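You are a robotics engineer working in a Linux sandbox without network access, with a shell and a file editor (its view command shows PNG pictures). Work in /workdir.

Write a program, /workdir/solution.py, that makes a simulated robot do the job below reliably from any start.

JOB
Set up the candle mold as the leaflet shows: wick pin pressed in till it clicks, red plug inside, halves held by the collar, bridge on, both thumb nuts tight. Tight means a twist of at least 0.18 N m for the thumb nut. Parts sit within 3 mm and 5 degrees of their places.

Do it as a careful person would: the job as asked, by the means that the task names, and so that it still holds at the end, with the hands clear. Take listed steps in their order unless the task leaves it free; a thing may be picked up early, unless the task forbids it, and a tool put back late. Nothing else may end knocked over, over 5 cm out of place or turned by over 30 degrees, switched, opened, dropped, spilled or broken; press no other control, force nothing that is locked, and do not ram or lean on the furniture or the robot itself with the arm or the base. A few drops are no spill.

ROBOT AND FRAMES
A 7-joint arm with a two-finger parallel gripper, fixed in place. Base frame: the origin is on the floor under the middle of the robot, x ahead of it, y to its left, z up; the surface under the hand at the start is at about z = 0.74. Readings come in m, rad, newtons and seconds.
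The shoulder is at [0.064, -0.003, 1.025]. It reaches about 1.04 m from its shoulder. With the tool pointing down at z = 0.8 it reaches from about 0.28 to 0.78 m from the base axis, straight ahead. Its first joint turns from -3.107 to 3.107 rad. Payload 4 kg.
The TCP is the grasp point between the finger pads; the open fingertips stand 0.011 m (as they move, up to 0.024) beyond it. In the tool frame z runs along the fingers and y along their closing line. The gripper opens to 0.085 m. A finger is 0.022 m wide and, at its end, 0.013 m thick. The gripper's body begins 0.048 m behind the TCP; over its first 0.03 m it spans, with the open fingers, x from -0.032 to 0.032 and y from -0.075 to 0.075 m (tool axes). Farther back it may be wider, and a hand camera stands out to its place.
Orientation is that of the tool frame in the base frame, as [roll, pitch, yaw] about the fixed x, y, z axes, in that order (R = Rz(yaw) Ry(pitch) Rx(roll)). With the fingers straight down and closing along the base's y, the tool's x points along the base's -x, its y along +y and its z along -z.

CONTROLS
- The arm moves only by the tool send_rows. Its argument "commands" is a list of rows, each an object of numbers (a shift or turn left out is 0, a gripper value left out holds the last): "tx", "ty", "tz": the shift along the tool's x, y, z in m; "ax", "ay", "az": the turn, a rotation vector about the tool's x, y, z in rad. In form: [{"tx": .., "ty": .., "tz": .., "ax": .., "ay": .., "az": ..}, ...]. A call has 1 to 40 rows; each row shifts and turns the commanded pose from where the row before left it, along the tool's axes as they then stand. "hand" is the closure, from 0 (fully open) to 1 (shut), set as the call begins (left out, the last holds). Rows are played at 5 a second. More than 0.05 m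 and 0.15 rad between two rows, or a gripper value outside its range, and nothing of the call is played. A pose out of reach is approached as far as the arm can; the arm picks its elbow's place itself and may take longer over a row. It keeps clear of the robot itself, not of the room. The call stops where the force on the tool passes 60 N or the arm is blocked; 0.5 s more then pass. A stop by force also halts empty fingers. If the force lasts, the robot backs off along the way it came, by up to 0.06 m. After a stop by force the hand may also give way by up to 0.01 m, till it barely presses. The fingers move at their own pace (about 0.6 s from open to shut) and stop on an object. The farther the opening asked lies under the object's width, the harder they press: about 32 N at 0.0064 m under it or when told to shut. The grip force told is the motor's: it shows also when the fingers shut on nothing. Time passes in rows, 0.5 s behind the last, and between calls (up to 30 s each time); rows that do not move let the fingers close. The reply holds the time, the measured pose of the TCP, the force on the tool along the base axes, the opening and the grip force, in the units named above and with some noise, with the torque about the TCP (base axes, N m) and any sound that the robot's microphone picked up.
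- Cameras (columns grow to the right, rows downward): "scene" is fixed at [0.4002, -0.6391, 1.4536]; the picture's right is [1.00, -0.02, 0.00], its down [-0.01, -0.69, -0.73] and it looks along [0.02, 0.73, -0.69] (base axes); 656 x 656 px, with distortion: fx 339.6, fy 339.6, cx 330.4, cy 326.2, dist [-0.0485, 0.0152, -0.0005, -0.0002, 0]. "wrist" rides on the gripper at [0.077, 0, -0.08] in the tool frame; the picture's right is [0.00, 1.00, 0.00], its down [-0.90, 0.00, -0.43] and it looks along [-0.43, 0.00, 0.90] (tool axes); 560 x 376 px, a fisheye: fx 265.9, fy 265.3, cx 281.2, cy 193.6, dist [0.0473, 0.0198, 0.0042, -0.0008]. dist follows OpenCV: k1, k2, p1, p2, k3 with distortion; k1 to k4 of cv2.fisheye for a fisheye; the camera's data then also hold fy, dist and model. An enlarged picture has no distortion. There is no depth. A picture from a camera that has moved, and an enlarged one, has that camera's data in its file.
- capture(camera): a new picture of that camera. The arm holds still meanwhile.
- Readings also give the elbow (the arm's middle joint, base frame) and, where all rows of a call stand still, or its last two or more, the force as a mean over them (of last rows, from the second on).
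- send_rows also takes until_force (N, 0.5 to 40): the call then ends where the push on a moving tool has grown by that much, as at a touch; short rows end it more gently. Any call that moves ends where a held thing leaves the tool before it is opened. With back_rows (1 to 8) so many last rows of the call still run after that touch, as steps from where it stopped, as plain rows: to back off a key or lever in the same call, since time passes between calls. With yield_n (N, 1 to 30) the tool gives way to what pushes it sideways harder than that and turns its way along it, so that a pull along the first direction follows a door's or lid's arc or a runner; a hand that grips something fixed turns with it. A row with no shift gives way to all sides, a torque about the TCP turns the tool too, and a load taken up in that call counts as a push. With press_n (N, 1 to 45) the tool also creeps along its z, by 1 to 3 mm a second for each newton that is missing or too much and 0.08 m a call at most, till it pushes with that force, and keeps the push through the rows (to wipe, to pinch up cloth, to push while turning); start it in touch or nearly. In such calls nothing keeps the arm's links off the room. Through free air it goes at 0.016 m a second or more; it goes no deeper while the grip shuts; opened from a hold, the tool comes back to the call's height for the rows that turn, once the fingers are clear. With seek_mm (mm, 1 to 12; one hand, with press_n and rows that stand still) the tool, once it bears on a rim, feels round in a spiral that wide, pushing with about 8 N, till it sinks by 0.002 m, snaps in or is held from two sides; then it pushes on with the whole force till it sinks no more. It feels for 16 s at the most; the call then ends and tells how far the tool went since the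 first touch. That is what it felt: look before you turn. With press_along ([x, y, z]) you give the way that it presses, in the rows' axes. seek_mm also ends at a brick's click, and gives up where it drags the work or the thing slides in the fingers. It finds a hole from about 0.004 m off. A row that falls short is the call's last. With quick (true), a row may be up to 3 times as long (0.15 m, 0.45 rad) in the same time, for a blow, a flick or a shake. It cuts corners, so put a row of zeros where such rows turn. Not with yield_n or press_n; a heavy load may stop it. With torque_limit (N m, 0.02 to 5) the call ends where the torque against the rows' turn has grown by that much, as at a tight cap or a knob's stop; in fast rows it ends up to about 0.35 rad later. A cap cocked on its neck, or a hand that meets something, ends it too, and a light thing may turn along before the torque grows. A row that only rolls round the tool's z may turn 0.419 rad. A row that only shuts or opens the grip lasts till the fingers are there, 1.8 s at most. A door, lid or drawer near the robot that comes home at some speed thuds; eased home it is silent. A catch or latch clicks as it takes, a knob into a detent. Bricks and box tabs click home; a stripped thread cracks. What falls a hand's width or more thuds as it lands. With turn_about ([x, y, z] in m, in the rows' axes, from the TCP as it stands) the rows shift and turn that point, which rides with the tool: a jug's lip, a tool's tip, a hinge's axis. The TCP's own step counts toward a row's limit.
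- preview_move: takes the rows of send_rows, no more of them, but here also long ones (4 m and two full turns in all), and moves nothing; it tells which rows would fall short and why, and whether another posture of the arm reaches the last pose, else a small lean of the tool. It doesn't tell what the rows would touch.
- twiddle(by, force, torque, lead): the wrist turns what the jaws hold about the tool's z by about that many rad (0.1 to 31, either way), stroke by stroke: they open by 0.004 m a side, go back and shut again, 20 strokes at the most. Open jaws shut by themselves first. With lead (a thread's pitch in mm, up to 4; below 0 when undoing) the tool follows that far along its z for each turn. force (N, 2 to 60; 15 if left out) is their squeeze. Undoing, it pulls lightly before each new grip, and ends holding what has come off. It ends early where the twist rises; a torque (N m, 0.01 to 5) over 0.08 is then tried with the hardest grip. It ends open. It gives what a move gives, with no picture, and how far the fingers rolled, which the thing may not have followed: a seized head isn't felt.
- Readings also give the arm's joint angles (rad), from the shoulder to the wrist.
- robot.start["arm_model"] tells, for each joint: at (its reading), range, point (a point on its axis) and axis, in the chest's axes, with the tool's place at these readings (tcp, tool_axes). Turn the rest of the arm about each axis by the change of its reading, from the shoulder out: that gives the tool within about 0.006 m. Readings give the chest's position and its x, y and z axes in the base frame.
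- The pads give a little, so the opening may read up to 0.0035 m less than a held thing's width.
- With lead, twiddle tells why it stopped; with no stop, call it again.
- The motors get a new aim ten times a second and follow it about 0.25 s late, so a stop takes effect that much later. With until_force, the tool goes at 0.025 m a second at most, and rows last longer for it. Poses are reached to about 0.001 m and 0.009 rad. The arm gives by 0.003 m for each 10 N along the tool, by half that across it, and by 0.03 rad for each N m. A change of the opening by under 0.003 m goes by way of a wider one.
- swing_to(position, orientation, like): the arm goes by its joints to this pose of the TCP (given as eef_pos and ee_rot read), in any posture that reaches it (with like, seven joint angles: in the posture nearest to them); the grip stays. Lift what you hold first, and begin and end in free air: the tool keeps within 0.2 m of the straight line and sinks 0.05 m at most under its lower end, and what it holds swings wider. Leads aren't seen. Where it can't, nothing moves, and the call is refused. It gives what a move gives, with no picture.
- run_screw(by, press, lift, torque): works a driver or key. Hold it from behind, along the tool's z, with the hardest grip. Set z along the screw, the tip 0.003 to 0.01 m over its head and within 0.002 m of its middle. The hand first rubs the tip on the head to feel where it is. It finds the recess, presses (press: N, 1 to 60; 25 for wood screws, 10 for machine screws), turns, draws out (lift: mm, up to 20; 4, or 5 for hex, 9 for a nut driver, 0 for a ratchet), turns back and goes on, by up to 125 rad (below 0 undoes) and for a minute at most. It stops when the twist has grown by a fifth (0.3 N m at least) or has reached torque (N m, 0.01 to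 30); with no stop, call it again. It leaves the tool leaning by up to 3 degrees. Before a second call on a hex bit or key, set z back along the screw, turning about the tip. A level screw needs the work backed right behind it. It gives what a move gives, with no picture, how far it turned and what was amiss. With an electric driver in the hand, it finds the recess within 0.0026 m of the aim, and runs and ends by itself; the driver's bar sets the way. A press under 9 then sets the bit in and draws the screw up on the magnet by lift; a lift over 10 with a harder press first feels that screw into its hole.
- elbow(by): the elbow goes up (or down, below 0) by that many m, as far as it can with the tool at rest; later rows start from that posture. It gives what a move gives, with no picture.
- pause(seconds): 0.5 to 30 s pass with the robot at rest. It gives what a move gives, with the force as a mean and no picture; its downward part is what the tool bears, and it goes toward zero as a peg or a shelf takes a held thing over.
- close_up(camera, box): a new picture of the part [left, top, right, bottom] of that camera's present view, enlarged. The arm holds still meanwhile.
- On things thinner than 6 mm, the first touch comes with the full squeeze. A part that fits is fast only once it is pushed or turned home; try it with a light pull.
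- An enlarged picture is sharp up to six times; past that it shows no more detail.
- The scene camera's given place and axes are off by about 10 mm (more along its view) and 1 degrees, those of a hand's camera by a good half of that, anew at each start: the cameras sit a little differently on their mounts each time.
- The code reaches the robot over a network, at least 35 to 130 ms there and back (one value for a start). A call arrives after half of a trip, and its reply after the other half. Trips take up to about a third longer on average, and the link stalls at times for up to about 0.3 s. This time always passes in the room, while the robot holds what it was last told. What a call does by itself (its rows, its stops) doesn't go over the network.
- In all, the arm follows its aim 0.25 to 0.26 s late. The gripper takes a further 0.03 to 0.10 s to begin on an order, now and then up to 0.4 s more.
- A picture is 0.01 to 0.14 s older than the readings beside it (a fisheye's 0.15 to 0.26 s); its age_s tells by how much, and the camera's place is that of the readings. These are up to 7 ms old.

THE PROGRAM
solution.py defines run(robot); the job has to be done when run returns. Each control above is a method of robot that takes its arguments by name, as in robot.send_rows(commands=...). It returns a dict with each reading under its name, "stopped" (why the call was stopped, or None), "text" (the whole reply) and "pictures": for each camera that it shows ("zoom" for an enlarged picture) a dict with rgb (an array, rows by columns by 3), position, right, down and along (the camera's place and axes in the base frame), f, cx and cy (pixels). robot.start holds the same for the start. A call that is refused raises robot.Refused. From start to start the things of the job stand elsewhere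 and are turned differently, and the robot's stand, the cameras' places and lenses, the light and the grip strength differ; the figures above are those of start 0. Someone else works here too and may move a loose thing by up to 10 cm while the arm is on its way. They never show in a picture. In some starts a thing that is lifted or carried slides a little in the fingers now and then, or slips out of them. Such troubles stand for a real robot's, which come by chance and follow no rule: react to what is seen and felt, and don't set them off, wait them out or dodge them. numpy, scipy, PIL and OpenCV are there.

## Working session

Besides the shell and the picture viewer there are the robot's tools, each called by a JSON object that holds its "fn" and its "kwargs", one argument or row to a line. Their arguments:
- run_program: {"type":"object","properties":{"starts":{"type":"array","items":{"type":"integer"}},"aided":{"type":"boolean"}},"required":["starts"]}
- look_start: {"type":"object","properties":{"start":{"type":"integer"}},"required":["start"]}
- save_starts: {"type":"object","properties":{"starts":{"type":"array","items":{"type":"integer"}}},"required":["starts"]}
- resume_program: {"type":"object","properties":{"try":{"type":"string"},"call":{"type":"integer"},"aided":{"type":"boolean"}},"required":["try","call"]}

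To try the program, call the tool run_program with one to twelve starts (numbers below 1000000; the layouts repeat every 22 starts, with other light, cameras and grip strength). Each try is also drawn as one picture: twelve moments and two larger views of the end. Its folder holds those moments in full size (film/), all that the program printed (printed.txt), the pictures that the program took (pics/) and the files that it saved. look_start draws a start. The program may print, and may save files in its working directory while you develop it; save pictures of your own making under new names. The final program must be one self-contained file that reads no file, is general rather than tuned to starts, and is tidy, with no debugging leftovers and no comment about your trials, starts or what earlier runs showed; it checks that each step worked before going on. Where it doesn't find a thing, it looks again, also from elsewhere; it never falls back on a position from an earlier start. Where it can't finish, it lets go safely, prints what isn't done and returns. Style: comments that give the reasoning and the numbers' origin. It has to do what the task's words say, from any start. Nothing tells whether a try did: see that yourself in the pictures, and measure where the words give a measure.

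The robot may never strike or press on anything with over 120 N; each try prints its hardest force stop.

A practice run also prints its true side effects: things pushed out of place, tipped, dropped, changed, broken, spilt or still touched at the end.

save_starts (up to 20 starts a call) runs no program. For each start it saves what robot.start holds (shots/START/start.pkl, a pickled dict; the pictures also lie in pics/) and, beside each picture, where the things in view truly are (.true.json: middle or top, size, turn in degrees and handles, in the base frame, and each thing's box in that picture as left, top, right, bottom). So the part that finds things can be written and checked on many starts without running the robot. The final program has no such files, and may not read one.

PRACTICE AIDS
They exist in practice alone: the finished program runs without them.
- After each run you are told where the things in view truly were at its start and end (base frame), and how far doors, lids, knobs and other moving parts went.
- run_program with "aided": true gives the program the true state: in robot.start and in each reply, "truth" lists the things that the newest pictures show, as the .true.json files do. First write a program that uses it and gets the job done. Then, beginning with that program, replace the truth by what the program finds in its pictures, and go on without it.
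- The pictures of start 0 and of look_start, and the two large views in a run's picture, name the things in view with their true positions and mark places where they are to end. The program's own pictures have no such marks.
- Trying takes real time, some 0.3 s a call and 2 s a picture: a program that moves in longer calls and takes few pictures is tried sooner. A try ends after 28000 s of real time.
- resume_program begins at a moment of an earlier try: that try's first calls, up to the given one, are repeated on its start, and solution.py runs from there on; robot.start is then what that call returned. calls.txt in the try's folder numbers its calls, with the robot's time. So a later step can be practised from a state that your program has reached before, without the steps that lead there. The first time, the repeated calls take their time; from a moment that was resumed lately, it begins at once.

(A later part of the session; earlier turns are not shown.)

```bash
cd /workdir/dev; cat p5_job.py | head -420
```

```text
# ---------------------------------------------------------------- handling

class Setback(Exception):
    """Something didn't work; the step is tried again after a new look round."""


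class Slip(Setback):
    """A part has left the fingers. That comes by chance, and is no sign that the step can't work."""


# A way to take a thing: its pose, turned to suit; the tool's pose in that frame; and what is to
# point up when it is laid down again, or None if it can go to its seat as it is held.
Plan = namedtuple("Plan", "merit thing pose grip grasp up")


def ring(radius, count):
    return list(arc(radius, 0, ANY, count=count)[:, :3])


def apart(points, others):
    """How far each point lies from the nearest of the others, seen from above."""
    return cKDTree(others[:, :2]).query(points[:, :2])[0]


class Bench:
    """What stands where, and the moves that all steps share."""

    HEADROOM = 0.135        # over the table: the pin's tip, the tallest thing, is at 0.121

    def __init__(self, robot):
        self.robot, self.arm = robot, Arm(robot)
        self.eyes = Eyes(self.arm)
        self.table, self.foot = 0.74, None
        self.done = {}                  # the steps that are done, by name
        self.loose, self.clutter = [], np.zeros((0, 3))
        self.first_look = self.last_look = None     # wide pictures, and the things known in them
        self.unsure = {}                # kind that may lie any way up: where it last was
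        self.misses = Counter()         # of each kind that wasn't as the wide pictures had it
        self.tried = []                 # the grasps that were tried since a part last came away
        self.held = self.hold = self.plan = None    # a thing, its pose in the hand, how it was taken
        self.opening, self.least = OPEN, 0.0        # to let go of it; below which it is gone

    # ---- moving

    def go(self, *way, **options):
        """Like the arm's go, but a part that is lost on the way is a setback."""
        stopped = self.arm.go(*way, **options)
        if self.held and (self.arm.width < self.least or "left the tool" in stopped):
            kind, self.held = self.held.kind, None
            self.unsure[kind] = self.arm.tool[:3, 3]
            raise Slip(f"the {kind.name} slipped out of the fingers")
        return stopped

    def move(self, *way, **options):
        if stopped := self.go(*way, **options):
            raise Setback(stopped)

    def aloft(self, tool):
        """A pose raised till the fingers and their load pass over everything."""
        lowest = tool[2, 3] - 0.028
        if self.held:
            lowest = min(lowest, apply(tool @ self.hold, self.held.kind.corners)[:, 2].min())
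        return pose(max(0, self.table + self.HEADROOM - lowest) * Z) @ tool

    def rise(self, by=None):
        """Straight up, as far as the reach allows that; if not told how far, then aloft."""
        tool = self.arm.tool
        by = (self.aloft(tool) - tool)[2, 3] if by is None else by
        if by > 0.001:
            heights = np.linspace(0, by, int(by / 0.025) + 2)[1:]
            self.move(*[drawn_in(pose(z * Z) @ tool) for z in heights])

    def travel(self, goal, **options):
        """Up, and across to above the goal; upright in between, if the wrist can't turn tilted."""
        def way_to(end):
            return [drawn_in(self.aloft(tool)) for tool in self.arm.sweep(self.aloft(end))]

        self.rise()
        if not all(map(reachable, way_to(goal)[:-1])):
            for stop in (self.arm.tool, goal):
                if stop[2, 2] > -0.9:
                    self.move(*way_to(levelled(stop)))
        way = way_to(goal)
        self.move(*way, still=2, **options)
        if norm((self.arm.tool - way[-1])[:3]) > 0.1:
            raise Setback("the arm didn't get there")

    def sink(self, goal):
        """Down to a pose where nothing should be in the way; a touch before it is a setback."""
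        by = (self.arm.tool - goal)[2, 3]
        heights = np.linspace(by, 0, int(abs(by) / 0.02) + 2)[1:]
        stopped = self.go(*[drawn_in(pose(z * Z) @ goal) for z in heights], step=0.005, until_force=4)
        if stopped and (self.arm.tool - goal)[2, 3] > 0.003:
            raise Setback("something is in the way")

    def settle(self, goal, point=0 * Z):
        """A small move that ends with a point of the hand within 0.5 mm: the joints stick a bit."""
        self.move(goal, still=1)
        for _ in range(3):
            miss = apply(goal, point) - apply(self.arm.tool, point)
            if norm(miss[:2]) < 0.00055:
                break
            self.move(pose(0.8 * miss) @ self.arm.tool, still=1)

    def lower(self, by, force=4):
        """Down at 10 mm a second, till it pushes with that force."""
        self.go(pose(-by * Z) @ self.arm.tool, step=0.002, until_force=force)

    def unfold(self):
        """Gets the elbow up and the shoulder facing forward, as posture() takes them to be."""
        home = self.overhead(0.25, 0.5, 0.42)
        self.travel(home, hand=0.0)
        joints = self.arm.reply["joint angles"]
        if abs(wrap(joints[0] - 0.25)) > 0.5 or abs(wrap(joints[2])) > 0.5:
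            self.arm.read(self.robot.swing_to(
                position=home[:3, 3].tolist(), like=[0.25, 0.1, 0, 1.5, 0, 1.2, 0],
                orientation=Rotation.from_matrix(home[:3, :3]).as_euler("xyz").tolist()))

    # ---- places to look from

    def overhead(self, az, radius, height):
        """The hand's pose that has the camera there, looking almost straight down."""
        tool = hand(az, 0.35)
        camera = np.array([SHOULDER[0] + radius * np.cos(az), radius * np.sin(az), self.table + height])
        return placed(tool, camera - (tool @ MOUNT)[:3, 3])

    def vantage(self, tool, point):
        """The hand aloft, turned like `tool`, where it sees a point past the fingers and their load."""
        tool = self.aloft(placed(tool, point))
        camera = tool @ MOUNT
        ray = camera[:3, :3] @ (0, -0.3, 1)
        return pose(point - camera[:3, 3] - ray * (point - camera[:3, 3])[2] / ray[2]) @ tool

    def over_foot(self, y, z, closing=0.0):
        """The upright hand over the foot, closing in that direction, its last joint mid-range."""
        return min((self.foot @ pose((0, y, z)) @ hand(closing + side * np.pi / 2) for side in (-1, 1)),
                   key=lambda tool: abs(posture(tool)[2]))

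    def two_views(self, point, size):
        """Pictures from 6 cm to either side of here, for the depth that one doesn't give."""
        here, views = self.arm.tool, []
        for side in (-0.06, 0.06):
            self.move(drawn_in(here @ pose(side * Y)), still=2)
            views.append(self.eyes.zoom(point, size))
        return views

    def views_round(self, point, size):
        views = []
        for yaw, tilt in ((-2.2, -0.35), (-1.2, 0), (0, 0.4), (1.2, 0), (2.2, -0.35)):
            tool = looking_at(point, 0.23, azimuth(point) + yaw, tilt)
            if reachable(drawn_in(self.aloft(tool))):
                self.travel(tool, hand=0.0)
                views.append(self.eyes.zoom(point, size))
        return views

    # ---- finding

    def find_foot(self):
        """Searches ahead, then to either side."""
        for az, radius in ((0.25, 0.5), (0.25, 0.62), (-0.4, 0.55), (0.9, 0.55)):
            self.travel(self.overhead(az, radius, 0.42))
            for foot in self.eyes.search([self.eyes.wide()], Foot, plane((0.6, 0.1), (0.35, 0.65)),
                                         self.table + PLATE, 1):
                return foot
        raise Setback("the foot isn't to be seen")

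    def calibrate(self):
        foot = self.find_foot()
        foot, share = self.eyes.calibrate(self.views_round(foot[:3, 3] + 0.025 * Z, Foot.size), foot)
        note("calib", share, foot[:3, 3], self.eyes.mount)  # dev
        if share < 0.6:
            raise Setback("the views of the foot don't agree")
        self.foot, self.table = foot, foot[2, 3] - PLATE

    def check_foot(self, tool):
        """The foot stands loose, so it is measured anew before each step, with the hand so turned."""
        for _ in range(2):
            self.travel(self.vantage(tool, self.foot[:3, 3]))
            view = self.eyes.zoom(self.foot[:3, 3], Foot.size)
            (foot, share), (farther, better) = (
                self.eyes.measure([view], Foot.plate, self.foot, [reach, reach, 0, 0, 0, 10 * reach],
                                  reach) for reach in (0.002, 0.015))
            foot, share = (farther, better) if better > share + 0.1 else (foot, share)
            note("foot", share, (foot - self.foot)[:3, 3] * 1e3, better, view, foot, Foot.plate)  # dev
            if share > 0.3:
                self.foot = foot
                return
            found = self.find_foot()
            self.foot = found @ pose(turn=np.pi * Z * (found[:3, 0] @ self.foot[:3, 0] < 0))
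        raise Setback("the foot can't be measured")

    def floor(self, points):
        """The height of the table, or of the foot's plate, under each point."""
        return self.table + PLATE * (abs(apply(inv(self.foot), points)[:, :2]) < (0.05, 0.075)).all(1)

    def built(self):
        return [Thing(Foot, self.foot)] + [Thing(step.kind, self.foot @ step.seat)
                                           for step in self.done.values() if step.kind]

    def tops(self, things):
        return np.vstack([self.clutter, *[thing.cloud() for thing in things]])

    def sweep_up(self, things):
        """Known things are no clutter; 14 mm is the blur of the chart round them."""
        known = np.vstack([thing.cloud() for thing in things])
        self.clutter = self.clutter[(apart(self.clutter, known) > 0.014)
                                    & (self.floor(self.clutter) == self.table)]

    def grid(self):
        """The table round the foot, as far as the arm reaches."""
        return plane((0.65, self.foot[1, 3]), (0.31, 0.52))

    def survey(self, wanted):
        """Eight wide pictures, from other places after each miss, give the parts that stand upright."""
        views, az, grid = [], azimuth(self.foot[:3, 3]), self.grid()
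        attempt = sum(self.misses[kind] for kind in wanted) % 3
        for radius, turns in ((0.36, (0.5, 0, -0.5)), (0.52, (-0.3, 0.3)), (0.68, (0.35, 0, -0.35))):
            for turn in turns:
                self.travel(self.overhead(az + turn * (1 + 0.3 * attempt), radius + 0.02 * attempt, 0.33),
                            hand=0.0)
                views.append(self.eyes.wide())
        self.loose = []
        for kind, count in wanted.items():
            # The pin stands in a hole, in its block or in the foot, 6 mm off the table.
            found = self.eyes.search(views, kind, grid, self.table + 0.006 * (kind is Pin), count + 2)
            found = [at for at in found if kind is Pin or self.floor(at[None, :3, 3]) == self.table]
            self.loose += [Thing(kind, at) for at in found[:count]]
        missing = wanted - Counter(thing.kind for thing in self.loose)
        if missing and not self.first_look and attempt < 2:
            # Later looks are compared with the first, so every part should be known in it.
            self.misses[next(iter(missing))] += 1
            raise Setback("not all the parts are to be seen")
        self.last_look = views
        self.first_look = self.first_look or (views, self.built() + self.loose)
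        holes = [thing.pose[:3, 3] for thing in self.first_look[1] if thing.kind is Pin]
        if Pin in self.unsure:
            self.loose = [thing for thing in self.loose if thing.kind is not Pin or apart(
                thing.pose[None, :3, 3], np.array(holes + [self.foot[:3, 3]])) < 0.01]
        self.clutter = self.eyes.clutter(views, grid, self.table)
        self.sweep_up(self.built() + self.loose)
        self.clutter = np.vstack([self.clutter, *[ring(0.024, 16) + hole + 0.012 * Z for hole in holes]])

    def trace(self, kind, known, looked):
        """The next place to look at: where a kind's colour shows most that didn't show at first."""
        grid, heights = self.grid(), self.table + np.array([0.01, 0.035, 0.07, 0.1])
        now, first = (self.eyes.glow(views, kind, things, grid, heights)
                      for views, things in ((self.last_look, known), self.first_look))
        places = [self.foot[:3, 3], self.unsure.get(kind, self.foot[:3, 3])]
        places += [thing.middle() for thing in self.first_look[1] if thing.kind is kind]
        away = np.min([norm(grid - place[:2], axis=2) for place in places], 0)
        new = (now - 1.5 * first).max(0) / (1 + (away / 0.1)**2)    # few parts fall 0.1 m away
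        for place in looked:
            new[norm(grid - place[:2], axis=2) < 0.5 * kind.size] = 0
        cell = np.unravel_index(new.argmax(), new.shape)
        note("traces", kind.name, new[cell], grid[cell])  # dev
        return np.r_[grid[cell], heights[now[:, cell[0], cell[1]].argmax()]]

    def inspect(self, kind, near, known):
        """Looks from all round for a part that may lie any way up; None if there is none."""
        for _ in range(2):
            views = self.views_round(near, kind.size + 0.05)
            if len(views) < 3:
                return None
            images = self.eyes.novel(views, kind, known, self.first_look, np.r_[near[:2], self.table])
            found, contrast = self.eyes.locate(views, images, kind, near, self.floor)
            if kind.flips and found[2, 2] < 0:
                found = found @ pose(kind.height * Z, np.pi * X)
            there = contrast > 0.4      # the parts give 0.6 to 0.95
            if kind is not Pin and found[2, 2] > 0.7:
                # Edges tell more than colour, which shadows smear and a standing half's walls,
                # mirroring the foot, lose.
                edged, share = self.eyes.measure(views, kind.outline, found, [0.002] * 3 + [0.05] * 3,
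                                                 0.004, kind.height / 2)
                note("edged", kind.name, share, found[2, 2], views[len(views) // 2], edged, kind.outline)  # dev
                if share > 0.35:
                    found = edged
                    there = all(norm(Thing(kind, found).middle() - other.middle()) > 0.008
                                for other in known if other.kind is kind)
            thing = Thing(kind, found, inspected=True)
            note("views", kind.name, near)  # dev
            note("located", kind.name, contrast, self.eyes.margin, found[2, :3], views[len(views) // 2], found, lambda eye: kind.corners)  # dev
            if not there:
                return None
            near, before = thing.middle(), near
            if norm(near - before) < 0.035:     # else the pictures may have cut it off
                break
        if thing.upright():
            thing.pose = pose(found[:3, 3], np.arctan2(found[1, 0], found[0, 0]) * Z)
        self.loose = [other for other in self.loose
                      if other.kind is not kind or norm((other.middle() - near)[:2]) > 0.02] + [thing]
        self.sweep_up([thing])
        return thing

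    def find(self, kind, count):
        """The things of a kind to choose from, of which so many are still to be put on.

        A tall part that stands is the right way up; a flat one that has fallen needs a closer look.
        """
        def of_kind():
            return [thing for thing in self.loose if thing.kind is kind]

        trust = (kind.height > 0.05 or kind not in self.unsure) and self.misses[kind] % 3 < 2
        sure = [thing for thing in of_kind() if trust or thing.inspected]
        others = self.built() + [thing for thing in self.loose if thing.kind is not kind]
        looked = []
        while len(sure) < count and len(looked) < 5:
            looked.append(self.trace(kind, others + sure, looked))
            if thing := self.inspect(kind, looked[-1], others + sure):
                sure.append(thing)
        if len(sure) == count:
            self.loose = [thing for thing in self.loose if thing.kind is not kind] + sure
        if not of_kind():
            self.misses[kind] += 1
            raise Setback(f"no {kind.name} is to be seen")
        # One that has fallen onto the foot is in the other's way.
        on_foot = [thing for thing in sure if apart(thing.cloud(), self.foot[None, :3, 3]).min() < 0.045]
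        return on_foot or sure or of_kind()

    def sight(self, thing, reach, views=None):
        """Measures a standing thing closely. It may have been moved since it was last seen."""
        kind, lean = thing.kind, 0.04 if views else 0
        views = views or [self.eyes.zoom(apply(thing.pose, 0.7 * kind.height * Z), kind.size + 2 * reach)]
        along = 0.0003 if kind is Pin and not lean else reach
        found, share = self.eyes.measure(
            views, kind.outline, thing.pose, [along, reach, 0, lean, lean, 0.1 * (len(kind.turns) > 1)],
            reach, kind.height / 2)
        note("sight", kind.name, share, (found - thing.pose)[:3, 3] * 1e3, views[-1], found, kind.outline)  # dev
        if share < 0.35:
            self.misses[kind] += 1
            raise Setback(f"the {kind.name} isn't where it was")
        thing.pose = found

    # ---- taking and leaving

    def merit(self, tool, width, tops):
        """Room for the hand counts most, up to 8 mm; then a short turn of the wrist."""
        corners = apply(tool, hand_corners(width))
        if not (reachable(tool) and reachable(pose(0.025 * Z) @ tool)):
            return -1
        room = min(clearance(tool, width, tops), 0.008)
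        under = (self.floor(corners) - corners[:, 2]).max() - 0.001
        room = min(room, -under) if under > 0 else room
        turn = abs(posture(tool)[2] - self.arm.reply["joint angles"][6])
        return room - 0.02 * (room < 0) - 0.0005 * turn

    def plans(self, thing, own, grips, tilts):
        """Each way to take a thing. Laying it down costs as much as 7 mm of room, and so does each
        quarter turn that it needs after that."""
        kind, tops = thing.kind, self.tops(self.built() + self.loose)
        tops = tops[norm(tops - thing.middle(), axis=1) < 0.25]
        for turn, grip, tilt in product(kind.alike, grips, tilts):
            part = thing.pose @ pose(turn=turn * Z)
            roll = abs(part[2, :3] @ grip.across)
            if roll > 0.72 or apply(part, np.array(grip.at))[2] < thing.cloud()[:, 2].min() + 0.0005:
                continue
            grasp = inv(part) @ gripping(part, grip, tilt)
            if any(grip is each for each in own) and (
                    -0.75 < tilt_of(grasp, Z) < -0.4 if kind is Pin else thing.upright() and tilt == 0):
                due, up = -1, Z
            else:
                due, up = min(rests(kind, grasp, part[2, :3]), key=lambda rest: rest[0],
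                              default=(3, part[2, :3]))
            tool = part @ off_the_table(kind, grasp, grip.width, (part[2, :3], up))
            merit = (self.merit(tool, opening(grip), tops) + grip.bonus
                     - 0.007 * (due + 1) - 0.002 * abs(tilt) - 0.01 * roll
                     - 0.005 * sum(norm((tool - other) * [1, 1, 1, 20]) < 0.4 for other in self.tried))
            yield Plan(merit, thing, part, grip, inv(part) @ tool, up if due >= 0 else None)

    def pick(self, kind, count):
        """Takes a part in one of its own grips. One that has fallen over, is hemmed in or stands too
        far off is first turned and laid down where the hand gets at it."""
        things, own = self.find(kind, count), count == 1 and kind.last_grips or kind.grips
        for _ in range(6):
            plans = [plan for thing in things for plan in self.plans(thing, own, own, kind.tilts)]
            if not any(plan.up is None and plan.merit > 0 for plan in plans):
                plans += [plan for thing in things for plan in self.plans(
                    thing, own, kind.grips + kind.catches, np.arange(-3, 6) / 5)]
            plan = max(plans, key=lambda plan: plan.merit)
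            thing = plan.thing
            self.take(plan)
            if plan.up is None:
                return
            stood = thing.upright()
            self.set_down(plan.up)
            things = [thing]
            if not (stood or kind is Half and thing.upright()):
                known = self.built() + [other for other in self.loose if other is not thing]
                things = [self.inspect(kind, thing.middle(), known)]
                if not things[0]:
                    raise Setback(f"the {kind.name} has rolled away")
        raise Setback(f"the {kind.name} can't be stood up")

    def take(self, plan):
        thing = plan.thing
        kind, thing.pose = thing.kind, plan.pose
        note("take", kind.name, plan.merit, thing.pose[:3, 3], "tilt", tilt_of(thing.pose @ plan.grasp, Z), plan.grip, plan.up)  # dev
        if plan.merit < -0.5:
            raise Setback(f"the {kind.name} is out of reach")
        self.opening, standing = opening(plan.grip), thing.upright()

        def over(gap):
            """The grasp, raised till the fingertips are so far over the part."""
            tool = thing.pose @ plan.grasp
            return pose((thing.cloud()[:, 2].max() + gap + 0.024 - tool[2, 3]) * Z) @ tool

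        self.travel(over(0.05), hand=closure(self.opening))
        if standing:
            self.sight(thing, 0.008, kind is Pin and self.two_views(thing.middle(), Pin.size))
            self.travel(over(0.05))
            self.sink(over(0.012))
            self.move(still=1)
            self.sight(thing, 0.004)
        else:
            self.sink(over(0.012))
        self.settle(over(0.012))
        self.tried.append(thing.pose @ plan.grasp)
        self.sink(thing.pose @ plan.grasp)
        self.settle(thing.pose @ plan.grasp, 0.015 * Z)
```

```bash
cd /workdir/dev; sed -n 420,760p p5_job.py
```

```text
        self.settle(thing.pose @ plan.grasp, 0.015 * Z)
        if kind is Pin and not standing:        # it is so thin that the tips have to feel the table
            self.lower(0.002, force=2)
        self.arm.grip(0)
        note("shut", kind.name, self.arm.width)  # dev
        own = standing and plan.up is None
        self.least = max(0.002, own * (plan.grip.width - 0.005))
        if not self.least < self.arm.width < plan.grip.width + (0.003 if own else 0.008):
            self.misses[kind] += 1
            raise Setback(f"the fingers missed the {kind.name}")
        self.held, self.hold, self.plan = thing, inv(self.arm.tool) @ thing.pose, plan
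        self.tried = []
        if own and kind is not Pin:     # the fingers have centred and squared it, while it stands
            self.check_hold([0.001, 0.002, 0, 0, 0, 0.03], 0.003)

    def check_hold(self, spread=None, reach=0.005):
        """Measures how the part sits in the fingers: it may slide and tip between the pads."""
        kind, part = self.held.kind, self.arm.tool @ self.hold
        view = self.eyes.zoom(apply(part, 0.5 * kind.height * Z), kind.size)
        spread = np.multiply(spread or kind.play, [1, 1, 1, 1, 1, len(kind.turns) > 1])
        (found, share), (farther, better) = (
            self.eyes.measure([view], kind.held, part, times * spread, times * reach,
                              kind.grips[0].at[2]) for times in (1, 3))
        found, share = (farther, better) if better > share + 0.15 else (found, share)
        note("hold", kind.name, share, better, (inv(part) @ found)[:3, 3] * 1e3, np.degrees(rotvec(inv(part) @ found)), view, found, kind.held)  # dev
        if share > 0.3:
            self.hold = inv(self.arm.tool) @ found

    def carrying(self, part):
        return part @ inv(self.hold)

    def free_spot(self, up):
        """A pose on the table near by for the held part, where the hand can take it up again."""
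        kind, here = self.held.kind, self.arm.tool[:3, 3]
        tops = self.tops(self.built() + [thing for thing in self.loose if thing is not self.held])
        lying = Thing(kind, upending(up))
        lying = pose(-np.r_[lying.middle()[:2], lying.cloud()[:, 2].min()]) @ lying.pose
        spots = np.array([(x, self.foot[1, 3] + y, self.table) for x in np.arange(0.44, 0.72, 0.03)
                          for y in np.arange(-0.33, 0.34, 0.03)])
        # Up to 0.67 m from the shoulder the hand comes straight down, with reach to spare.
        spots = spots[norm((spots - SHOULDER)[:, :2], axis=1) < 0.67]
        worth = np.minimum(apart(spots, tops), 0.1) - 0.05 * norm(spots - here, axis=1)
        options = []
        for k, yaw in product(np.argsort(-worth)[:20], ROUND[::3]):
            part = pose(spots[k], yaw * Z) @ lying
            tools = [pose(0.012 * Z) @ self.carrying(part)]
            if abs(up[2]) < 0.7 and kind is not Bridge:     # next, the hand leans over its top end
                tool = placed(hand(np.arctan2(-part[1, 2], -part[0, 2]), FORWARD),
                              apply(part, np.array(kind.grips[0].at)) + 0.012 * Z)
                tools += [tool @ pose(-back * Z) for back in (0.015, 0.035)]
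            near = tops[norm(tops - spots[k], axis=1) < 0.25]
            options.append((min(self.merit(tool, self.opening, near) for tool in tools)
                            + 0.1 * worth[k], part))
        note("spot", max(o[0] for o in options), max(options, key=lambda option: option[0])[1][:3, 3])  # dev
        return max(options, key=lambda option: option[0])[1]

    def set_down(self, up):
        """Lays the held part on a free spot, with its direction `up` pointing upward."""
        thing, spot = self.held, self.free_spot(up)
        self.travel(self.carrying(spot))
        # A part that has swung in the fingers touches down sooner or later than it should.
        self.lower((self.arm.tool - self.carrying(spot))[2, 3] + 0.025, force=3)
        thing.pose, self.held = spot, None
        if abs(self.arm.tool[2, 1]) > 0.5:      # leant sideways, the lower finger has little room
            self.arm.grip(self.arm.width + 0.006)
            self.move(self.arm.tool @ pose(-0.02 * Z), step=0.004)
        else:
            self.arm.grip(self.opening)
        self.rise()


# ---------------------------------------------------------------- the steps of the leaflet

# Where a part meets a rim it is tried again beside the aim; most fits allow about 1 mm.
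BESIDE = [0 * Z, 0 * Z, *ring(0.001, 6), *ring(0.002, 8)]


class Job(Bench):
    def present(self, seat, lowest=0.0):
        """Carries the part to above its seat on the foot. Gives the seat, turned to suit the hand."""
        tops = self.tops([Thing(Foot, self.foot), *[t for t in self.loose if t is not self.held]])
        seat = max((seat @ pose(turn=turn * Z) for turn in self.held.kind.alike),
                   key=lambda seat: self.merit(self.carrying(pose(lowest * Z) @ self.foot @ seat),
                                               self.opening, tops))
        self.check_foot(self.carrying(self.foot @ seat))
        self.travel(self.carrying(self.foot @ seat))
        self.check_hold()
        return seat

    def bring(self, seat, offset):
        """Holds the part so far off its seat, along the foot's axes."""
        goal = self.carrying(self.foot @ pose(offset) @ seat)
        if (self.arm.tool - goal)[2, 3] > 0.004:
            self.sink(goal)
        self.settle(goal, self.hold[:3, 3])

    def height(self, seat):
        return ((self.arm.tool @ self.hold) - self.foot @ seat)[2, 3]

    def feel_in(self, seat, start, end):
        """Lowers the part from `start` to `end` above its seat, trying beside wherever it catches."""
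        for shift in BESIDE:
            self.bring(seat, shift + start * Z)
            self.lower(self.height(seat) - end + 0.002)
            note("feel", self.held.kind.name, shift * 1e3, (inv(self.foot @ seat) @ self.arm.tool @ self.hold)[:3, 3] * 1e3, self.arm.reply["ft_force"])  # dev
            if self.height(seat) < end + 0.0015:
                return
            start = self.height(seat) + 0.004
            self.rise(0.004)
            self.check_hold()
        raise Setback(f"the {self.held.kind.name} doesn't go on")

    def let_go(self):
        self.loose = [thing for thing in self.loose if thing is not self.held]
        self.held = None
        self.arm.grip(self.opening)
        self.rise()

    def height_over(self, kind, seat):
        """How high two views show a part over its seat; infinite if it isn't there and upright."""
        part = self.foot @ seat
        top = apply(part, kind.height * Z)
        self.travel(self.vantage(self.over_foot(0, 0), top), hand=0.0)
        views = self.two_views(top, kind.size)
        spread = [0.001, 0.001, 0.002, 0.02, 0.02, 0.03 * (len(kind.turns) > 1)]
        fits = [self.eyes.measure(views, kind.seated, pose(lift * Z) @ part, spread, 0.003, kind.height)
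                for lift in (0, 0.003, 0.006)]      # a nut stays 6 mm up till it is turned
        found, share = max(fits, key=lambda each: each[1])
        off = inv(part) @ found
        note("sits", kind.name, share, apply(off, kind.height * Z) * 1e3 - kind.height * 1e3 * Z, np.degrees(rotvec(off)), views[-1], found, kind.seated)  # dev
        shift = apply(off, kind.height * Z) - kind.height * Z
        there = share > 0.3 and norm(shift[:2]) < 0.003 and norm(rotvec(off)) < np.radians(5)
        return abs(shift[2]) if there else np.inf

    def sits(self, step):
        """The views tell heights to 1.5 mm; a part that is caught on a rim stays 5 mm up or more."""
        return self.height_over(step.kind, step.seat) < 0.0035 + 0.006 * (step.kind is Nut)

    def press_pin(self, seat):
        self.opening = 0.016
        seat = self.present(seat)
        self.bring(seat, 0.009 * seat[:3, 1] + (PIN_DEPTH + 0.025) * Z)
        self.lower(0.045, force=2)
        self.arm.clicked = False
        for shift in BESIDE:
            # Its end rests on the plate beside the hole; at a known height a picture tells where.
            tool = self.arm.tool
            self.hold = inv(tool) @ pose((PIN_DEPTH - self.height(seat)) * Z) @ tool @ self.hold
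            self.check_hold()
            self.rise(0.004)
            self.bring(seat, shift + (PIN_DEPTH + 0.004) * Z)
            self.lower(0.01, force=2)
            note("pin", shift * 1e3, (inv(self.foot) @ self.arm.tool @ self.hold)[:3, 3] * 1e3, self.arm.reply["ft_force"])  # dev
            if self.height(seat) < PIN_DEPTH - 0.001:     # it has found the hole's chamfer
                # It clicks at 10 to 20 N, 2 mm short of the bottom; the arm gives 0.3 mm a newton.
                for force in (20, 32):
                    self.lower(self.height(seat) + 0.0003 * force, force)
                    note("pressed", force, self.height(seat) * 1e3, self.arm.reply["ft_force"], self.arm.clicked)  # dev
                    if self.arm.clicked:
                        return
                break
        raise Setback("the pin doesn't click into its hole")

    def pin_tip(self):
        """Where the tip is, in the foot's frame: the pin has play in its hole."""
        base = self.foot @ pose(-0.005 * Z)
        self.travel(self.over_foot(0, 0) @ pose(0.02 * X), hand=0.0)
        views = self.two_views(apply(base, 0.085 * Z), 0.08)
        found, share = self.eyes.measure(views, Pin.upper_end, base, [0, 0, 0, 0.04, 0.04, 0], 0.006)
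        tip = apply(inv(self.foot) @ found, (Pin.height - 0.006) * Z)
        note("tip", share, tip * 1e3, views[-1], found, Pin.upper_end)  # dev
        if share < 0.3:
            raise Setback("the pin doesn't stand in the foot")
        return tip * [1, 1, 0]

    def right_pin(self):
        """Pinches the pin's tip to the middle if it leans more than the next part's hole allows."""
        for _ in range(3):
            self.tip = self.pin_tip()
            if norm(self.tip) < 0.0013:
                break
            pinch = self.over_foot(0, 0.094 + fingertip(0.005), np.arctan2(self.tip[1], self.tip[0]))
            self.opening = 0.02
            self.travel(pinch, hand=closure(self.opening))
            self.sink(pinch)
            self.settle(pinch, 0.02 * Z)
            self.arm.grip(0)
            self.let_go()

    def slip_plug(self, seat):
        self.opening = 0.045
        seat = self.present(seat, 0.03)
        # Over the tip first, then down the middle till the palm nears the tip; from there it slides.
        self.feel_in(pose(self.tip) @ seat, 0.108, 0.088)
        self.feel_in(seat, 0.086, 0.031)

    def stand_half(self, seat):
        self.opening = 0.054
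        seat, outward = self.present(seat), seat[:3, 0]
        # It comes down nearer to the post, clear of the other half, and closes in above the plug.
        self.bring(seat, 0.011 * outward + 0.105 * Z)
        self.bring(seat, 0.011 * outward + 0.027 * Z)
        self.feel_in(pose(0.0004 * outward) @ seat, 0.027, 0)

    def slide_collar(self, seat):
        self.opening = 0.068
        self.feel_in(self.present(seat), Half.height - seat[2, 3] + 0.004, 0)

    def lay_bridge(self, seat):
        self.opening = 0.032
        self.feel_in(self.present(seat), STUDS - SHOULDERS + 0.005, 0)

    def start_nut(self, seat):
        """It drops onto the stud as far as the start of its thread, six turns above the bridge."""
        self.feel_in(self.present(seat, 0.006), 0.014, 0.006)

    def tighten(self, seat):
        """Runs a nut down its M6 thread of 1 mm pitch till the twist is well over 0.18 N m."""
        grip = Nut.grips[0]
        self.opening = opening(grip)
        self.check_foot(self.over_foot(0, 0))
        tool = self.over_foot(seat[1, 3], seat[2, 3] + grip.at[2] - 0.008 + fingertip(grip.width))
        self.travel(tool, hand=closure(self.opening))
        self.sink(tool)
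        # Six turns take four calls. The pads slip at about 0.28 N m, those of a weak grip sooner.
        for torque in [0.25] * 6 + [0.21] * 3:
            # Stroke by stroke the hand creeps up the nut, so it is set back before each call.
            self.settle(placed(levelled(self.arm.tool), tool[:3, 3]), 0.015 * Z)
            stopped = self.arm.read(self.robot.twiddle(by=11, torque=torque, lead=1.0))
            note("twist", (inv(self.foot) @ self.arm.tool)[:3, 3] * 1e3, stopped)  # dev
            if stopped:
                break
        self.let_go()
        if "torque" not in stopped:
            raise Setback("the nut doesn't come tight")
        if self.height_over(Nut, seat) > 0.003:
            raise Setback("the nut is stuck above the bridge")

    def wanted(self):
        return Counter(step.kind for step in STEPS if step.kind and step.name not in self.done)

    def do(self, step):
        if step.kind in (Plug, Bridge):
            self.right_pin()
        if step.kind and not self.held:
            self.pick(step.kind, self.wanted()[step.kind])
        step.work(self, step.seat)
        if self.held:
            self.let_go()
            if step.kind is not Pin and not self.sits(step):
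                self.unsure[step.kind] = self.foot[:3, 3]
                raise Setback(f"the {step.kind.name} isn't in its place")
        self.done[step.name] = step

    def free_hand(self):
        """Lays down what is held; else opens, as the fingers may have shut on a part in place."""
        if not self.held:
            self.let_go()
        elif self.plan.up is not None:
            self.set_down(self.plan.up)
        elif self.held.kind is Pin:         # it can't stand; turned a quarter forward, it lies
            self.set_down(np.cross(Z, self.plan.grasp[:3, 1]))
        else:
            self.set_down(Z)

    def take_stock(self, step):
        """Sees how things stand, at first and after a setback in this step."""
        if step.kind is Pin and self.arm.clicked:
            self.let_go()
            self.done[step.name] = step
        elif step.kind is Pin and self.held and self.plan.up is None:
            return
        self.free_hand()
        if self.foot is None:
            self.unfold()
            self.calibrate()
        elif step.kind:
            # A part may have fallen into its place, or have knocked a half out of its own.
            self.check_foot(self.over_foot(0, 0))
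            for other in STEPS[1:]:
                if other is step or other.kind is Half and step.kind in (Half, Collar):
                    self.done.pop(other.name, None)
                    if self.sits(other):
                        self.done[other.name] = other
        if step.kind:
            self.survey(self.wanted())


# The seats are poses in the foot's frame: the halves' round sides face the posts, the collar rests
# on their flanges, the bridge on the posts' shoulders.
Step = namedtuple("Step", "name work kind seat")
ON_STUD = [pose((0, side * POST, SHOULDERS + Bridge.height)) for side in (1, -1)]
STEPS = [Step("press the pin in", Job.press_pin, Pin, pose(-PIN_DEPTH * Z)),
         Step("put the plug on", Job.slip_plug, Plug, pose()),
         Step("stand the first half", Job.stand_half, Half, pose(turn=np.pi / 2 * Z)),
         Step("stand the second half", Job.stand_half, Half, pose(turn=-np.pi / 2 * Z)),
         Step("slide the collar on", Job.slide_collar, Collar, pose(0.048 * Z)),
         Step("lay the bridge on", Job.lay_bridge, Bridge, pose(SHOULDERS * Z, np.pi / 2 * Z)),
         Step("start the first nut", Job.start_nut, Nut, ON_STUD[0]),
         Step("tighten the first nut", Job.tighten, None, ON_STUD[0]),
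         Step("start the second nut", Job.start_nut, Nut, ON_STUD[1]),
         Step("tighten the second nut", Job.tighten, None, ON_STUD[1]),
         Step("try the first nut again", Job.tighten, None, ON_STUD[0])]


def run(robot):
    job, setbacks, sure = Job(robot), Counter(), False
    while due := [step for step in STEPS if step.name not in job.done]:
        step = due[0]
        if setbacks[step.name] > 7:
            break
        try:
            if sure:
                note("step", step.name)  # dev
                job.do(step)
            else:
                job.take_stock(step)
                sure = True
        except (Setback, robot.Refused, ValueError) as setback:     # the last: a fit with no answer
            print(f"{step.name}: {setback}")
            note("setback", step.name, str(setback))  # dev
            setbacks[step.name] += 0.3 if isinstance(setback, Slip) else 1
            sure = False
    try:
        job.free_hand()
        job.travel(job.overhead(azimuth(job.arm.tool[:3, 3]), 0.48, 0.4), hand=0.0)
    except (Setback, robot.Refused) as setback:
        print(f"clear the hand: {setback}")
    print("Not done: " + "; ".join(step.name for step in due) if due else "The mold is set up.")
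```

```bash
cd /workdir/dev; cat p3_parts.py p2_fit.py
```

```text
# ---------------------------------------------------------------- the parts
# Sizes are measured on enlarged pictures and by the fingers. A part's frame lies in the middle
# of its underside, the foot's on top of its plate with the posts along y.

PLATE, POST, SHOULDERS, STUDS = 0.0155, 0.052, 0.080, 0.1025
PIN_DEPTH = 0.011
ROUND = np.radians(np.arange(0, 360, 10))

# The middle of the pads, their closing line, the opening that they read, and a merit of its own.
Grip = namedtuple("Grip", "at across width bonus", defaults=(0.0,))


def both_ways(at, across, width, bonus=0.0):
    return [Grip(at, side * np.array(across), width, bonus) for side in (1, -1)]


def turned(profile, angles=np.arange(16) * np.pi / 8, y=0):
    """The corners of a profile of (radius, z) in mm, turned about an upright axis."""
    return np.array([(r * np.cos(a), r * np.sin(a) + y, z) for r, z in profile for a in angles]) / 1e3


def block(*spans):
    return np.array(list(product(*spans))) / 1e3


def wall(inner, outer, height, span, count):
    angles = np.linspace(-span, span, 2 * count + 1)
    return [turned(product((inner, outer), (0, height)), angles[k:k + 3])
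            for k in range(0, 2 * count, 2)]


class Part:
    """A kind of part. Each has a name, a height, the size of a picture that holds it, and:

    pieces: convex solids that make it up       marks: edges to search for when it stands upright
    outline(eye): edges to measure it by        held, seated: those that show in the hand, in place
    grips: those in which it can be put on      catches: others, to shift it or to stand it up
    """
    turns = [0]         # the yaws to search in
    alike = ROUND       # the turns that leave it the same
    flips = False       # whether it is the same upside down
    tilts = [0.0]       # of the hand that puts it on
    play = np.array([0.003, 0.0005, 0.002, 0.01, 0.04, 0.02])    # its shifts and turns in the hand
    catches, last_grips, skirt = [], None, np.zeros((0, 3))

    def __init_subclass__(cls):
        """Fills the pieces with a cloud of points 5 mm apart, to keep the hand away from."""
        cls.corners = np.vstack(cls.pieces)
        between = np.vstack([(t * piece + (1 - t) * piece[:, None]).reshape(-1, 3)
                             for piece in cls.pieces for t in np.linspace(0, 0.5, 12)])
        spaced = np.unique(between // 0.005, axis=0, return_index=True)[1]
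        cls.cloud = np.vstack([cls.corners, between[spaced], cls.skirt])

    @classmethod
    def held(cls, eye):
        return cls.outline(eye)

    seated = held


class Foot(Part):
    name, height, size = "foot", STUDS, 0.22
    turns = np.radians(np.arange(-90, 90, 4))
    # The posts alone can hide a part; the plate and its ring are low.
    pieces = [turned([(r, 0), (r, z)], y=y) for y in (-52, 52) for r, z in ((6, 80), (2.5, 102.5))]
    marks = box(-0.05, 0.05, -0.075, 0.075, 0, BLUE, 0.004)
    skirt = np.vstack([marks[:, :3], turned([(23.8, 6.5), (29.4, 6.5)], ROUND)])
    studs = np.vstack([arc(radius, z, ANY, (0, y), count=14) for y in (-POST, POST)
                       for radius, z in ((0.002, STUDS), (0.0056, SHOULDERS))])

    @staticmethod
    def plate(eye):
        return far(Foot.marks, eye)

    @staticmethod
    def outline(eye):
        return np.vstack([Foot.plate(eye), Foot.studs])


class Pin(Part):
    name, height, size, colour = "wick pin", 0.115, 0.15, YELLOW
    pieces = [turned([(1.8, 0), (2.5, 1), (2.5, 110), (0.8, 115)])]
    marks = np.vstack([arc(0.0025, z, BRASS, count=12) for z in np.linspace(0.03, 0.105, 5)])
    grips = [Grip((0, 0, 0.0915), Y, 0.005)]
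    catches = [Grip((0, 0, z), Y, 0.005, -0.03 * abs(z - 0.06)) for z in (0.104, 0.06, 0.03, 0.007)]
    tilts = [-0.5, -0.65]       # so the hand reaches farther and sees the pin from the side
    # A picture can't tell a slide along the pin from a swing of its end; a touch tells the slide.
    play = np.array([0, 0.0005, 0, 0.02, 0.03, 0])

    @staticmethod
    def sides(eye, low, high):
        side = np.cross(Z, eye) / norm(eye[:2]) * 0.0025
        return np.vstack([line(side + low * Z, side + high * Z, BRASS, 30),
                          line(high * Z - side, low * Z - side, BRASS, 30)])

    @staticmethod
    def outline(eye):
        return Pin.sides(eye, 0.018, 0.107)

    @staticmethod
    def held(eye):
        return np.vstack([Pin.sides(eye, 0.002, 0.07), far(arc(0.0025, 0.0005, BRASS), eye, -1)])

    @staticmethod
    def upper_end(eye):
        return Pin.sides(eye, 0.07, 0.107)


class Plug(Part):
    name, height, size, colour, flips = "red plug", 0.018, 0.07, RED, True
    pieces = [turned([(16.5, 0), (18.5, 2), (18.5, 16), (16.5, 18)])]
    marks = arc(0.0184, 0.0154, RED, count=60)
    hole = arc(-0.0031, 0.0165, ANY, count=16)
    grips = [Grip((0, 0, 0.015), Y, 0.037)]
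    catches = both_ways((0, 0, 0.009), Z, 0.018)

    @staticmethod
    def outline(eye):
        return np.vstack([prism(Plug.marks, 0.002, eye), far(Plug.hole, eye)])


class Half(Part):
    """Its x points from the middle of the round to the apex of the wall."""
    name, height, size, colour = "mold half", 0.080, 0.12, WHITE
    turns, alike = ROUND, [0]
    pieces = wall(19.5, 22.8, 80, np.pi / 2, 5) + [
        block((0.5, 3.5), (side * 22, side * 30.6), (0, 47.3)) for side in (-1, 1)]
    marks = np.vstack([arc(radius, 0.080, WHITE, span=1.53) for radius in (0.0228, -0.0192)])
    edges = np.vstack([marks, box(0.0005, 0.0035, 0.0235, 0.0306, 0.0473, WHITE, 0.002),
                       box(0.0005, 0.0035, -0.0306, -0.0235, 0.0473, WHITE, 0.002),
                       line((0.0004, 0.0226, 0.080), (0.0004, 0.0194, 0.080), WHITE, 5),
                       line((0.0004, -0.0194, 0.080), (0.0004, -0.0226, 0.080), WHITE, 5)])
    # Above the flanges; the camera sees more of it from the hollow side. The last is held half a
    # finger behind the split, so that the fingers pass the one in place.
    grips, last_grips = ([Grip((x, 0, 0.064), Y, 0.0457, 0.003), Grip((x, 0, 0.064), -Y, 0.0457)]
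                         for x in (0.003, 0.0115))
    # By the flanges; askew, as it lies rocked over on its back; by the wall.
    catches = both_ways((0.002, 0, 0.03), Y, 0.061)
    catches += [grip for a in (-0.6, -0.3, 0.3, 0.6) for grip in both_ways(
        (0.004, 0.011 * np.sin(a), 0.064), (-np.sin(a), np.cos(a), 0), 0.044, -0.003 * abs(a))]
    catches += [grip for a in np.linspace(-0.9, 0.9, 7) for grip in both_ways(
        (0.019 * np.cos(a), 0.019 * np.sin(a), 0.068), (np.cos(a), np.sin(a), 0), 0.009)]

    @staticmethod
    def outline(eye):
        return Half.edges

    @staticmethod
    def held(eye):
        """Under the hand the rim mirrors the dark gripper, and may be darker than what's behind."""
        return np.c_[Half.edges[:, :6], Half.edges[:, 6:] * (Half.edges[:, 2:3] < 0.05)]


class Collar(Part):
    name, height, size, colour, flips = "collar", 0.018, 0.09, YELLOW, True
    pieces = wall(23.8, 29, 18, np.pi, 12)
    rim = arc(0.029, 0.0175, YELLOW, count=60)
    marks = np.vstack([rim, arc(-0.0235, 0.0165, YELLOW)])
    grips = [Grip((0, 0, 0.013), Y, 0.058)]
    catches = both_ways((0.0255, 0, 0.013), X, 0.008) + both_ways((0.026, 0, 0.009), Z, 0.018)

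    @staticmethod
    def outline(eye):
        return prism(Collar.marks, 0.001, eye)

    @staticmethod
    def seated(eye):
        return prism(Collar.rim, 0.001, eye)


class Bridge(Part):
    name, height, size, colour, flips = "bridge", 0.012, 0.18, DARK, True
    turns, alike = Foot.turns, [0, np.pi]
    pieces = [block((-66, 66), (-10, 10), (0, 12))]
    marks = box(-0.066, 0.066, -0.01, 0.01, 0.0115, DARK, 0.004)
    holes = np.vstack([arc(-0.0035, 0.012, ANY, (x, 0), count=12) for x in (-POST, 0, POST)])
    grips = [Grip((0, 0, 0.011), Y, 0.020)]
    # Off its middle; on its side, by its upper 7 mm.
    catches = [grip for x in (-0.04, 0, 0.04) for y, across, width in ((0, Y, 0.020), (0.011, Z, 0.012))
               for grip in both_ways((x, y, 0.006), across, width, -0.01 * abs(x))]

    @staticmethod
    def outline(eye):
        return np.vstack([prism(Bridge.marks, 0.0005, eye), Bridge.holes])


class Nut(Part):
    name, height, size, colour = "thumb nut", 0.016, 0.06, YELLOW
    pieces = [turned([(7.2, 0), (7.2, 6)]), turned([(13, 6), (14, 7), (14, 15), (13, 16)])]
    # The top mirrors the lamps, at times to white; the dark hole tells it from the beads.
    marks = np.vstack([arc(0.0135, 0.013, YELLOW), arc(0.003, 0.014, DARK, count=12)])
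    grips = [Grip((0, 0, 0.0135), Y, 0.0278)]
    catches = both_ways((0, 0, 0.008), Z, 0.016)

    @staticmethod
    def outline(eye):
        return np.vstack([arc(0.01295, 0.016, ANY), arc(-0.00437, 0.016, ANY, count=20)])


class Thing:
    """A part of some kind at a pose."""

    def __init__(self, kind, at, inspected=False):
        self.kind, self.pose, self.inspected = kind, at, inspected

    def cloud(self):
        return apply(self.pose, self.kind.cloud)

    def middle(self):
        return self.cloud().mean(0)

    def upright(self):
        return self.pose[2, 2] > 0.995


# ---------------------------------------------------------------- the hand on a part

# Tilted back farther, the camera meets the table; forward, the gripper's body does. The range
# is just over a quarter turn, which stands a lying part up.
BACK, FORWARD = -0.6, 1.0


def opening(grip):
    """8.5 mm to spare at each finger, and room for the camera to see between them."""
    return max(grip.width + 0.017, 0.028)


def gripping(part, grip, tilt):
    """The tool's pose for a grip on the part at this pose; the pads' middle is 8 mm up the tips."""
    y = part[:3, :3] @ grip.across
    tool = hand(np.arctan2(y[0], -y[1])) @ pose(turn=-np.arcsin(y[2]) * X) @ pose(turn=tilt * Y)
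    return placed(tool, apply(part, np.array(grip.at))) @ pose((0.008 - fingertip(grip.width)) * Z)


def tilt_of(grasp, up):
    """The hand's tilt once the direction `up` of the part that it holds so points upward."""
    return np.arctan2(grasp[:3, 0] @ up, -grasp[:3, 2] @ up)


def rests(kind, grasp, up):
    """The ways to lay a part down from a grasp, as (quarter turns still due, what points up)."""
    across = grasp[:3, 1]
    if kind is Bridge and abs(across[2]) > 0.7:
        # No tilt turns it flat; leant sideways well past its balance at 0.54 rad, it falls flat.
        yield 0, np.cos(0.75) * up + np.sin(0.75) * across
    side = np.cross(Z, across)
    ups = [up] if kind is Pin else [Z, -Z, up]
    if norm(side) > 0.5 and kind is not Bridge:
        ups[-1:] = side / norm(side), -side / norm(side)
    for up in ups:
        if abs(across @ up) < 0.4 and BACK - 0.01 < tilt_of(grasp, up) < FORWARD + 0.01:
            yield 1 - (abs(up[2]) if kind.flips else up[2]), up


def off_the_table(kind, grasp, width, ups):
    """The grasp, shifted till the fingertips stay 0.8 mm over the underside either way up."""
    tips = np.array([(x, 0, fingertip(width)) for x in (-0.011, 0.011)])
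    for up in ups:
        short = (kind.corners @ up).min() + 0.0008 - (apply(grasp, tips) @ up).min()
        grasp = pose(max(short, 0) * up) @ grasp
    return grasp


def hand_blocks(width):
    """The half of the hand at y > 0, as boxes from their lowest to their highest corner."""
    side, tip = width / 2, fingertip(width)
    return np.array([((-0.011, side, tip - 0.037), (0.011, side + 0.016, tip)),     # finger
                     ((-0.02, -0.02, -0.06), (0.02, side + 0.034, tip - 0.037)),     # its links
                     ((-0.038, -0.02, -0.2), (0.038, 0.075, -0.045)),                # body
                     ((-0.06, -0.02, -0.2), (0.095, 0.03, -0.065))])                 # plug, camera


def hand_corners(width):
    corners = np.vstack([list(product(*box.T)) for box in hand_blocks(width)])
    return np.vstack([corners, corners * (1, -1, 1)])


def clearance(tool, width, tops):
    """The room that the hand has, coming straight down to a pose between things with these tops."""
    columns = (tops - np.arange(0, 0.12, 0.01)[:, None, None] * Z).reshape(-1, 3)
    points = apply(inv(tool), columns[columns[:, 2] > tool[2, 3] - 0.04]).T
    points[1] = abs(points[1])
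    return min(np.maximum(low - points, points - high).max(0).min(initial=1)
               for low, high in hand_blocks(width)[..., None])


# ---------------------------------------------------------------- outlines and their fit
# An outline is an array with a row for each point: place, direction (the inside lies to its
# left, seen from above) and the RGB weights that are higher inside than outside.

BLUE, RED, YELLOW, WHITE = (-1, 0, 1), (1, -1, 0), (0, 1.3, -1.3), (-0.4, 0, 1)
BRASS, DARK, ANY = (0.3, 0, -1), (-0.7, -0.3, 0), (0, 0, 0)


def arc(radius, z, colour, at=(0, 0), span=np.pi, count=40):
    """A level arc that reaches `span` to either side of +x; a radius below 0 makes it a hole."""
    a = span * ((np.arange(count) + 0.5) * 2 / count - 1)
    out = np.c_[np.cos(a), np.sin(a), 0 * a]
    return np.c_[np.r_[at, z] + abs(radius) * out, np.sign(radius) * np.cross(Z, out),
                 np.tile(colour, (count, 1))]


def line(a, b, colour, count):
    t = (np.arange(count)[:, None] + 0.5) / count
    along = np.subtract(b, a)
    return np.c_[a + t * along, np.tile([*along / norm(along), *colour], (count, 1))]


def box(x0, x1, y0, y1, z, colour, spacing):
    corners = np.array([(x0, y0, z), (x1, y0, z), (x1, y1, z), (x0, y1, z), (x0, y0, z)])
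    return np.vstack([line(a, b, colour, int(norm(b - a) / spacing) + 2)
                      for a, b in zip(corners, corners[1:])])


def far(edges, eye, side=1):
    """The top edges whose wall faces away from the eye: they stand against the background."""
    wall = np.cross(edges[:, 3:6], Z)
    return edges[side * ((eye - edges[:, :3]) * wall).sum(1) < 0]


def prism(top, bottom, eye):
    """The silhouette of upright walls: their top on the far side, their bottom on the near."""
    low = top.copy()
    low[:, 2] = bottom
    return np.vstack([far(top, eye), far(low, eye, -1)])


def match(view, seen, edges, reach):
    """For an outline at pose `seen` in the camera's frame: the strongest edge across each point.

    Gives the points that have one, its pixel, its normal scaled to metres per pixel, and how
    many points lie in the picture at all.
    """
    points = apply(seen, edges[:, :3])
    pixel = view.project(points)
    inside = ((pixel > 2) & (pixel < np.array(view.rgb.shape[1::-1]) - 3)).all(1)
    if not inside.any():
        return np.zeros((0, 3)), np.zeros((0, 2)), np.zeros((0, 2)), 0
    edges, points, pixel = edges[inside], points[inside], pixel[inside]
    along = view.project(apply(seen, edges[:, :3] + 1e-4 * edges[:, 3:6])) - pixel
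    normal = np.c_[-along[:, 1], along[:, 0]] / norm(along, axis=1, keepdims=True)
    scale = points[:, 2:] / view.focal[0]
    limit = max(2.5, reach / np.median(scale))
    steps = np.arange(-limit - 1.5, limit + 1.6, 0.5)
    probe = (pixel[:, None] + steps[:, None] * normal[:, None]).astype(np.float32)
    profile = cv2.remap(view.rgb, probe, None, cv2.INTER_CUBIC, borderMode=cv2.BORDER_REPLICATE)
    change = profile[:, :-4] - profile[:, 4:]
    weights = edges[:, None, 6:]
    strength = np.where(weights.any(2), (change * weights).sum(2), norm(change, axis=2) / 2)
    best, each = strength[:, 1:-1].argmax(1) + 1, np.arange(len(edges))
    before, peak, after = (strength[each, best + k] for k in (-1, 0, 1))
    offset = steps[best + 2] + 0.25 * (before - after) / np.minimum(before - 2 * peak + after, -1e-6)
    good = (peak > 5) & (peak >= before) & (peak >= after)    # the grain is 2 to 3 grey levels
    found = pixel + offset[:, None] * normal
    return edges[good, :3], found[good], (normal * scale)[good], len(edges)


def fit(views, outline, model, spread, reaches):
    """Fits parameters, of the given prior spread about 0, so that an outline meets the pictures.

    model(parameters, view) is the outline's pose in that camera's frame. Each round looks for
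    edges within the next of the `reaches`. Gives the parameters and the share of the outline
    that ends within 0.3 mm of an edge.
    """
    free, values = np.flatnonzero(spread), np.zeros(len(spread))
    for reach in reaches:
        poses = [model(values, view) for view in views]
        matches = [match(view, seen, outline(inv(seen)[:3, 3]), reach)
                   for view, seen in zip(views, poses)]

        def gaps(guess):
            values[free] = guess * np.take(spread, free)
            return np.concatenate([
                ((view.project(apply(model(values, view), points)) - found) * normal).sum(1)
                for view, (points, found, normal, _) in zip(views, matches)])

        def cost(guess):
            # Cauchy's loss lets stray edges go; neighbours err alike, so 4 points count as one.
            gap = gaps(guess) / (reach / 5)
            return np.r_[guess, np.sign(gap) * np.sqrt(np.log1p(gap**2)) * reach / 5 / 0.0002]

        best = least_squares(cost, values[free] / np.take(spread, free), max_nfev=12).x
        share = (abs(gaps(best)) < 0.0003).sum() / max(sum(m[3] for m in matches), 1)
    return values, share
```

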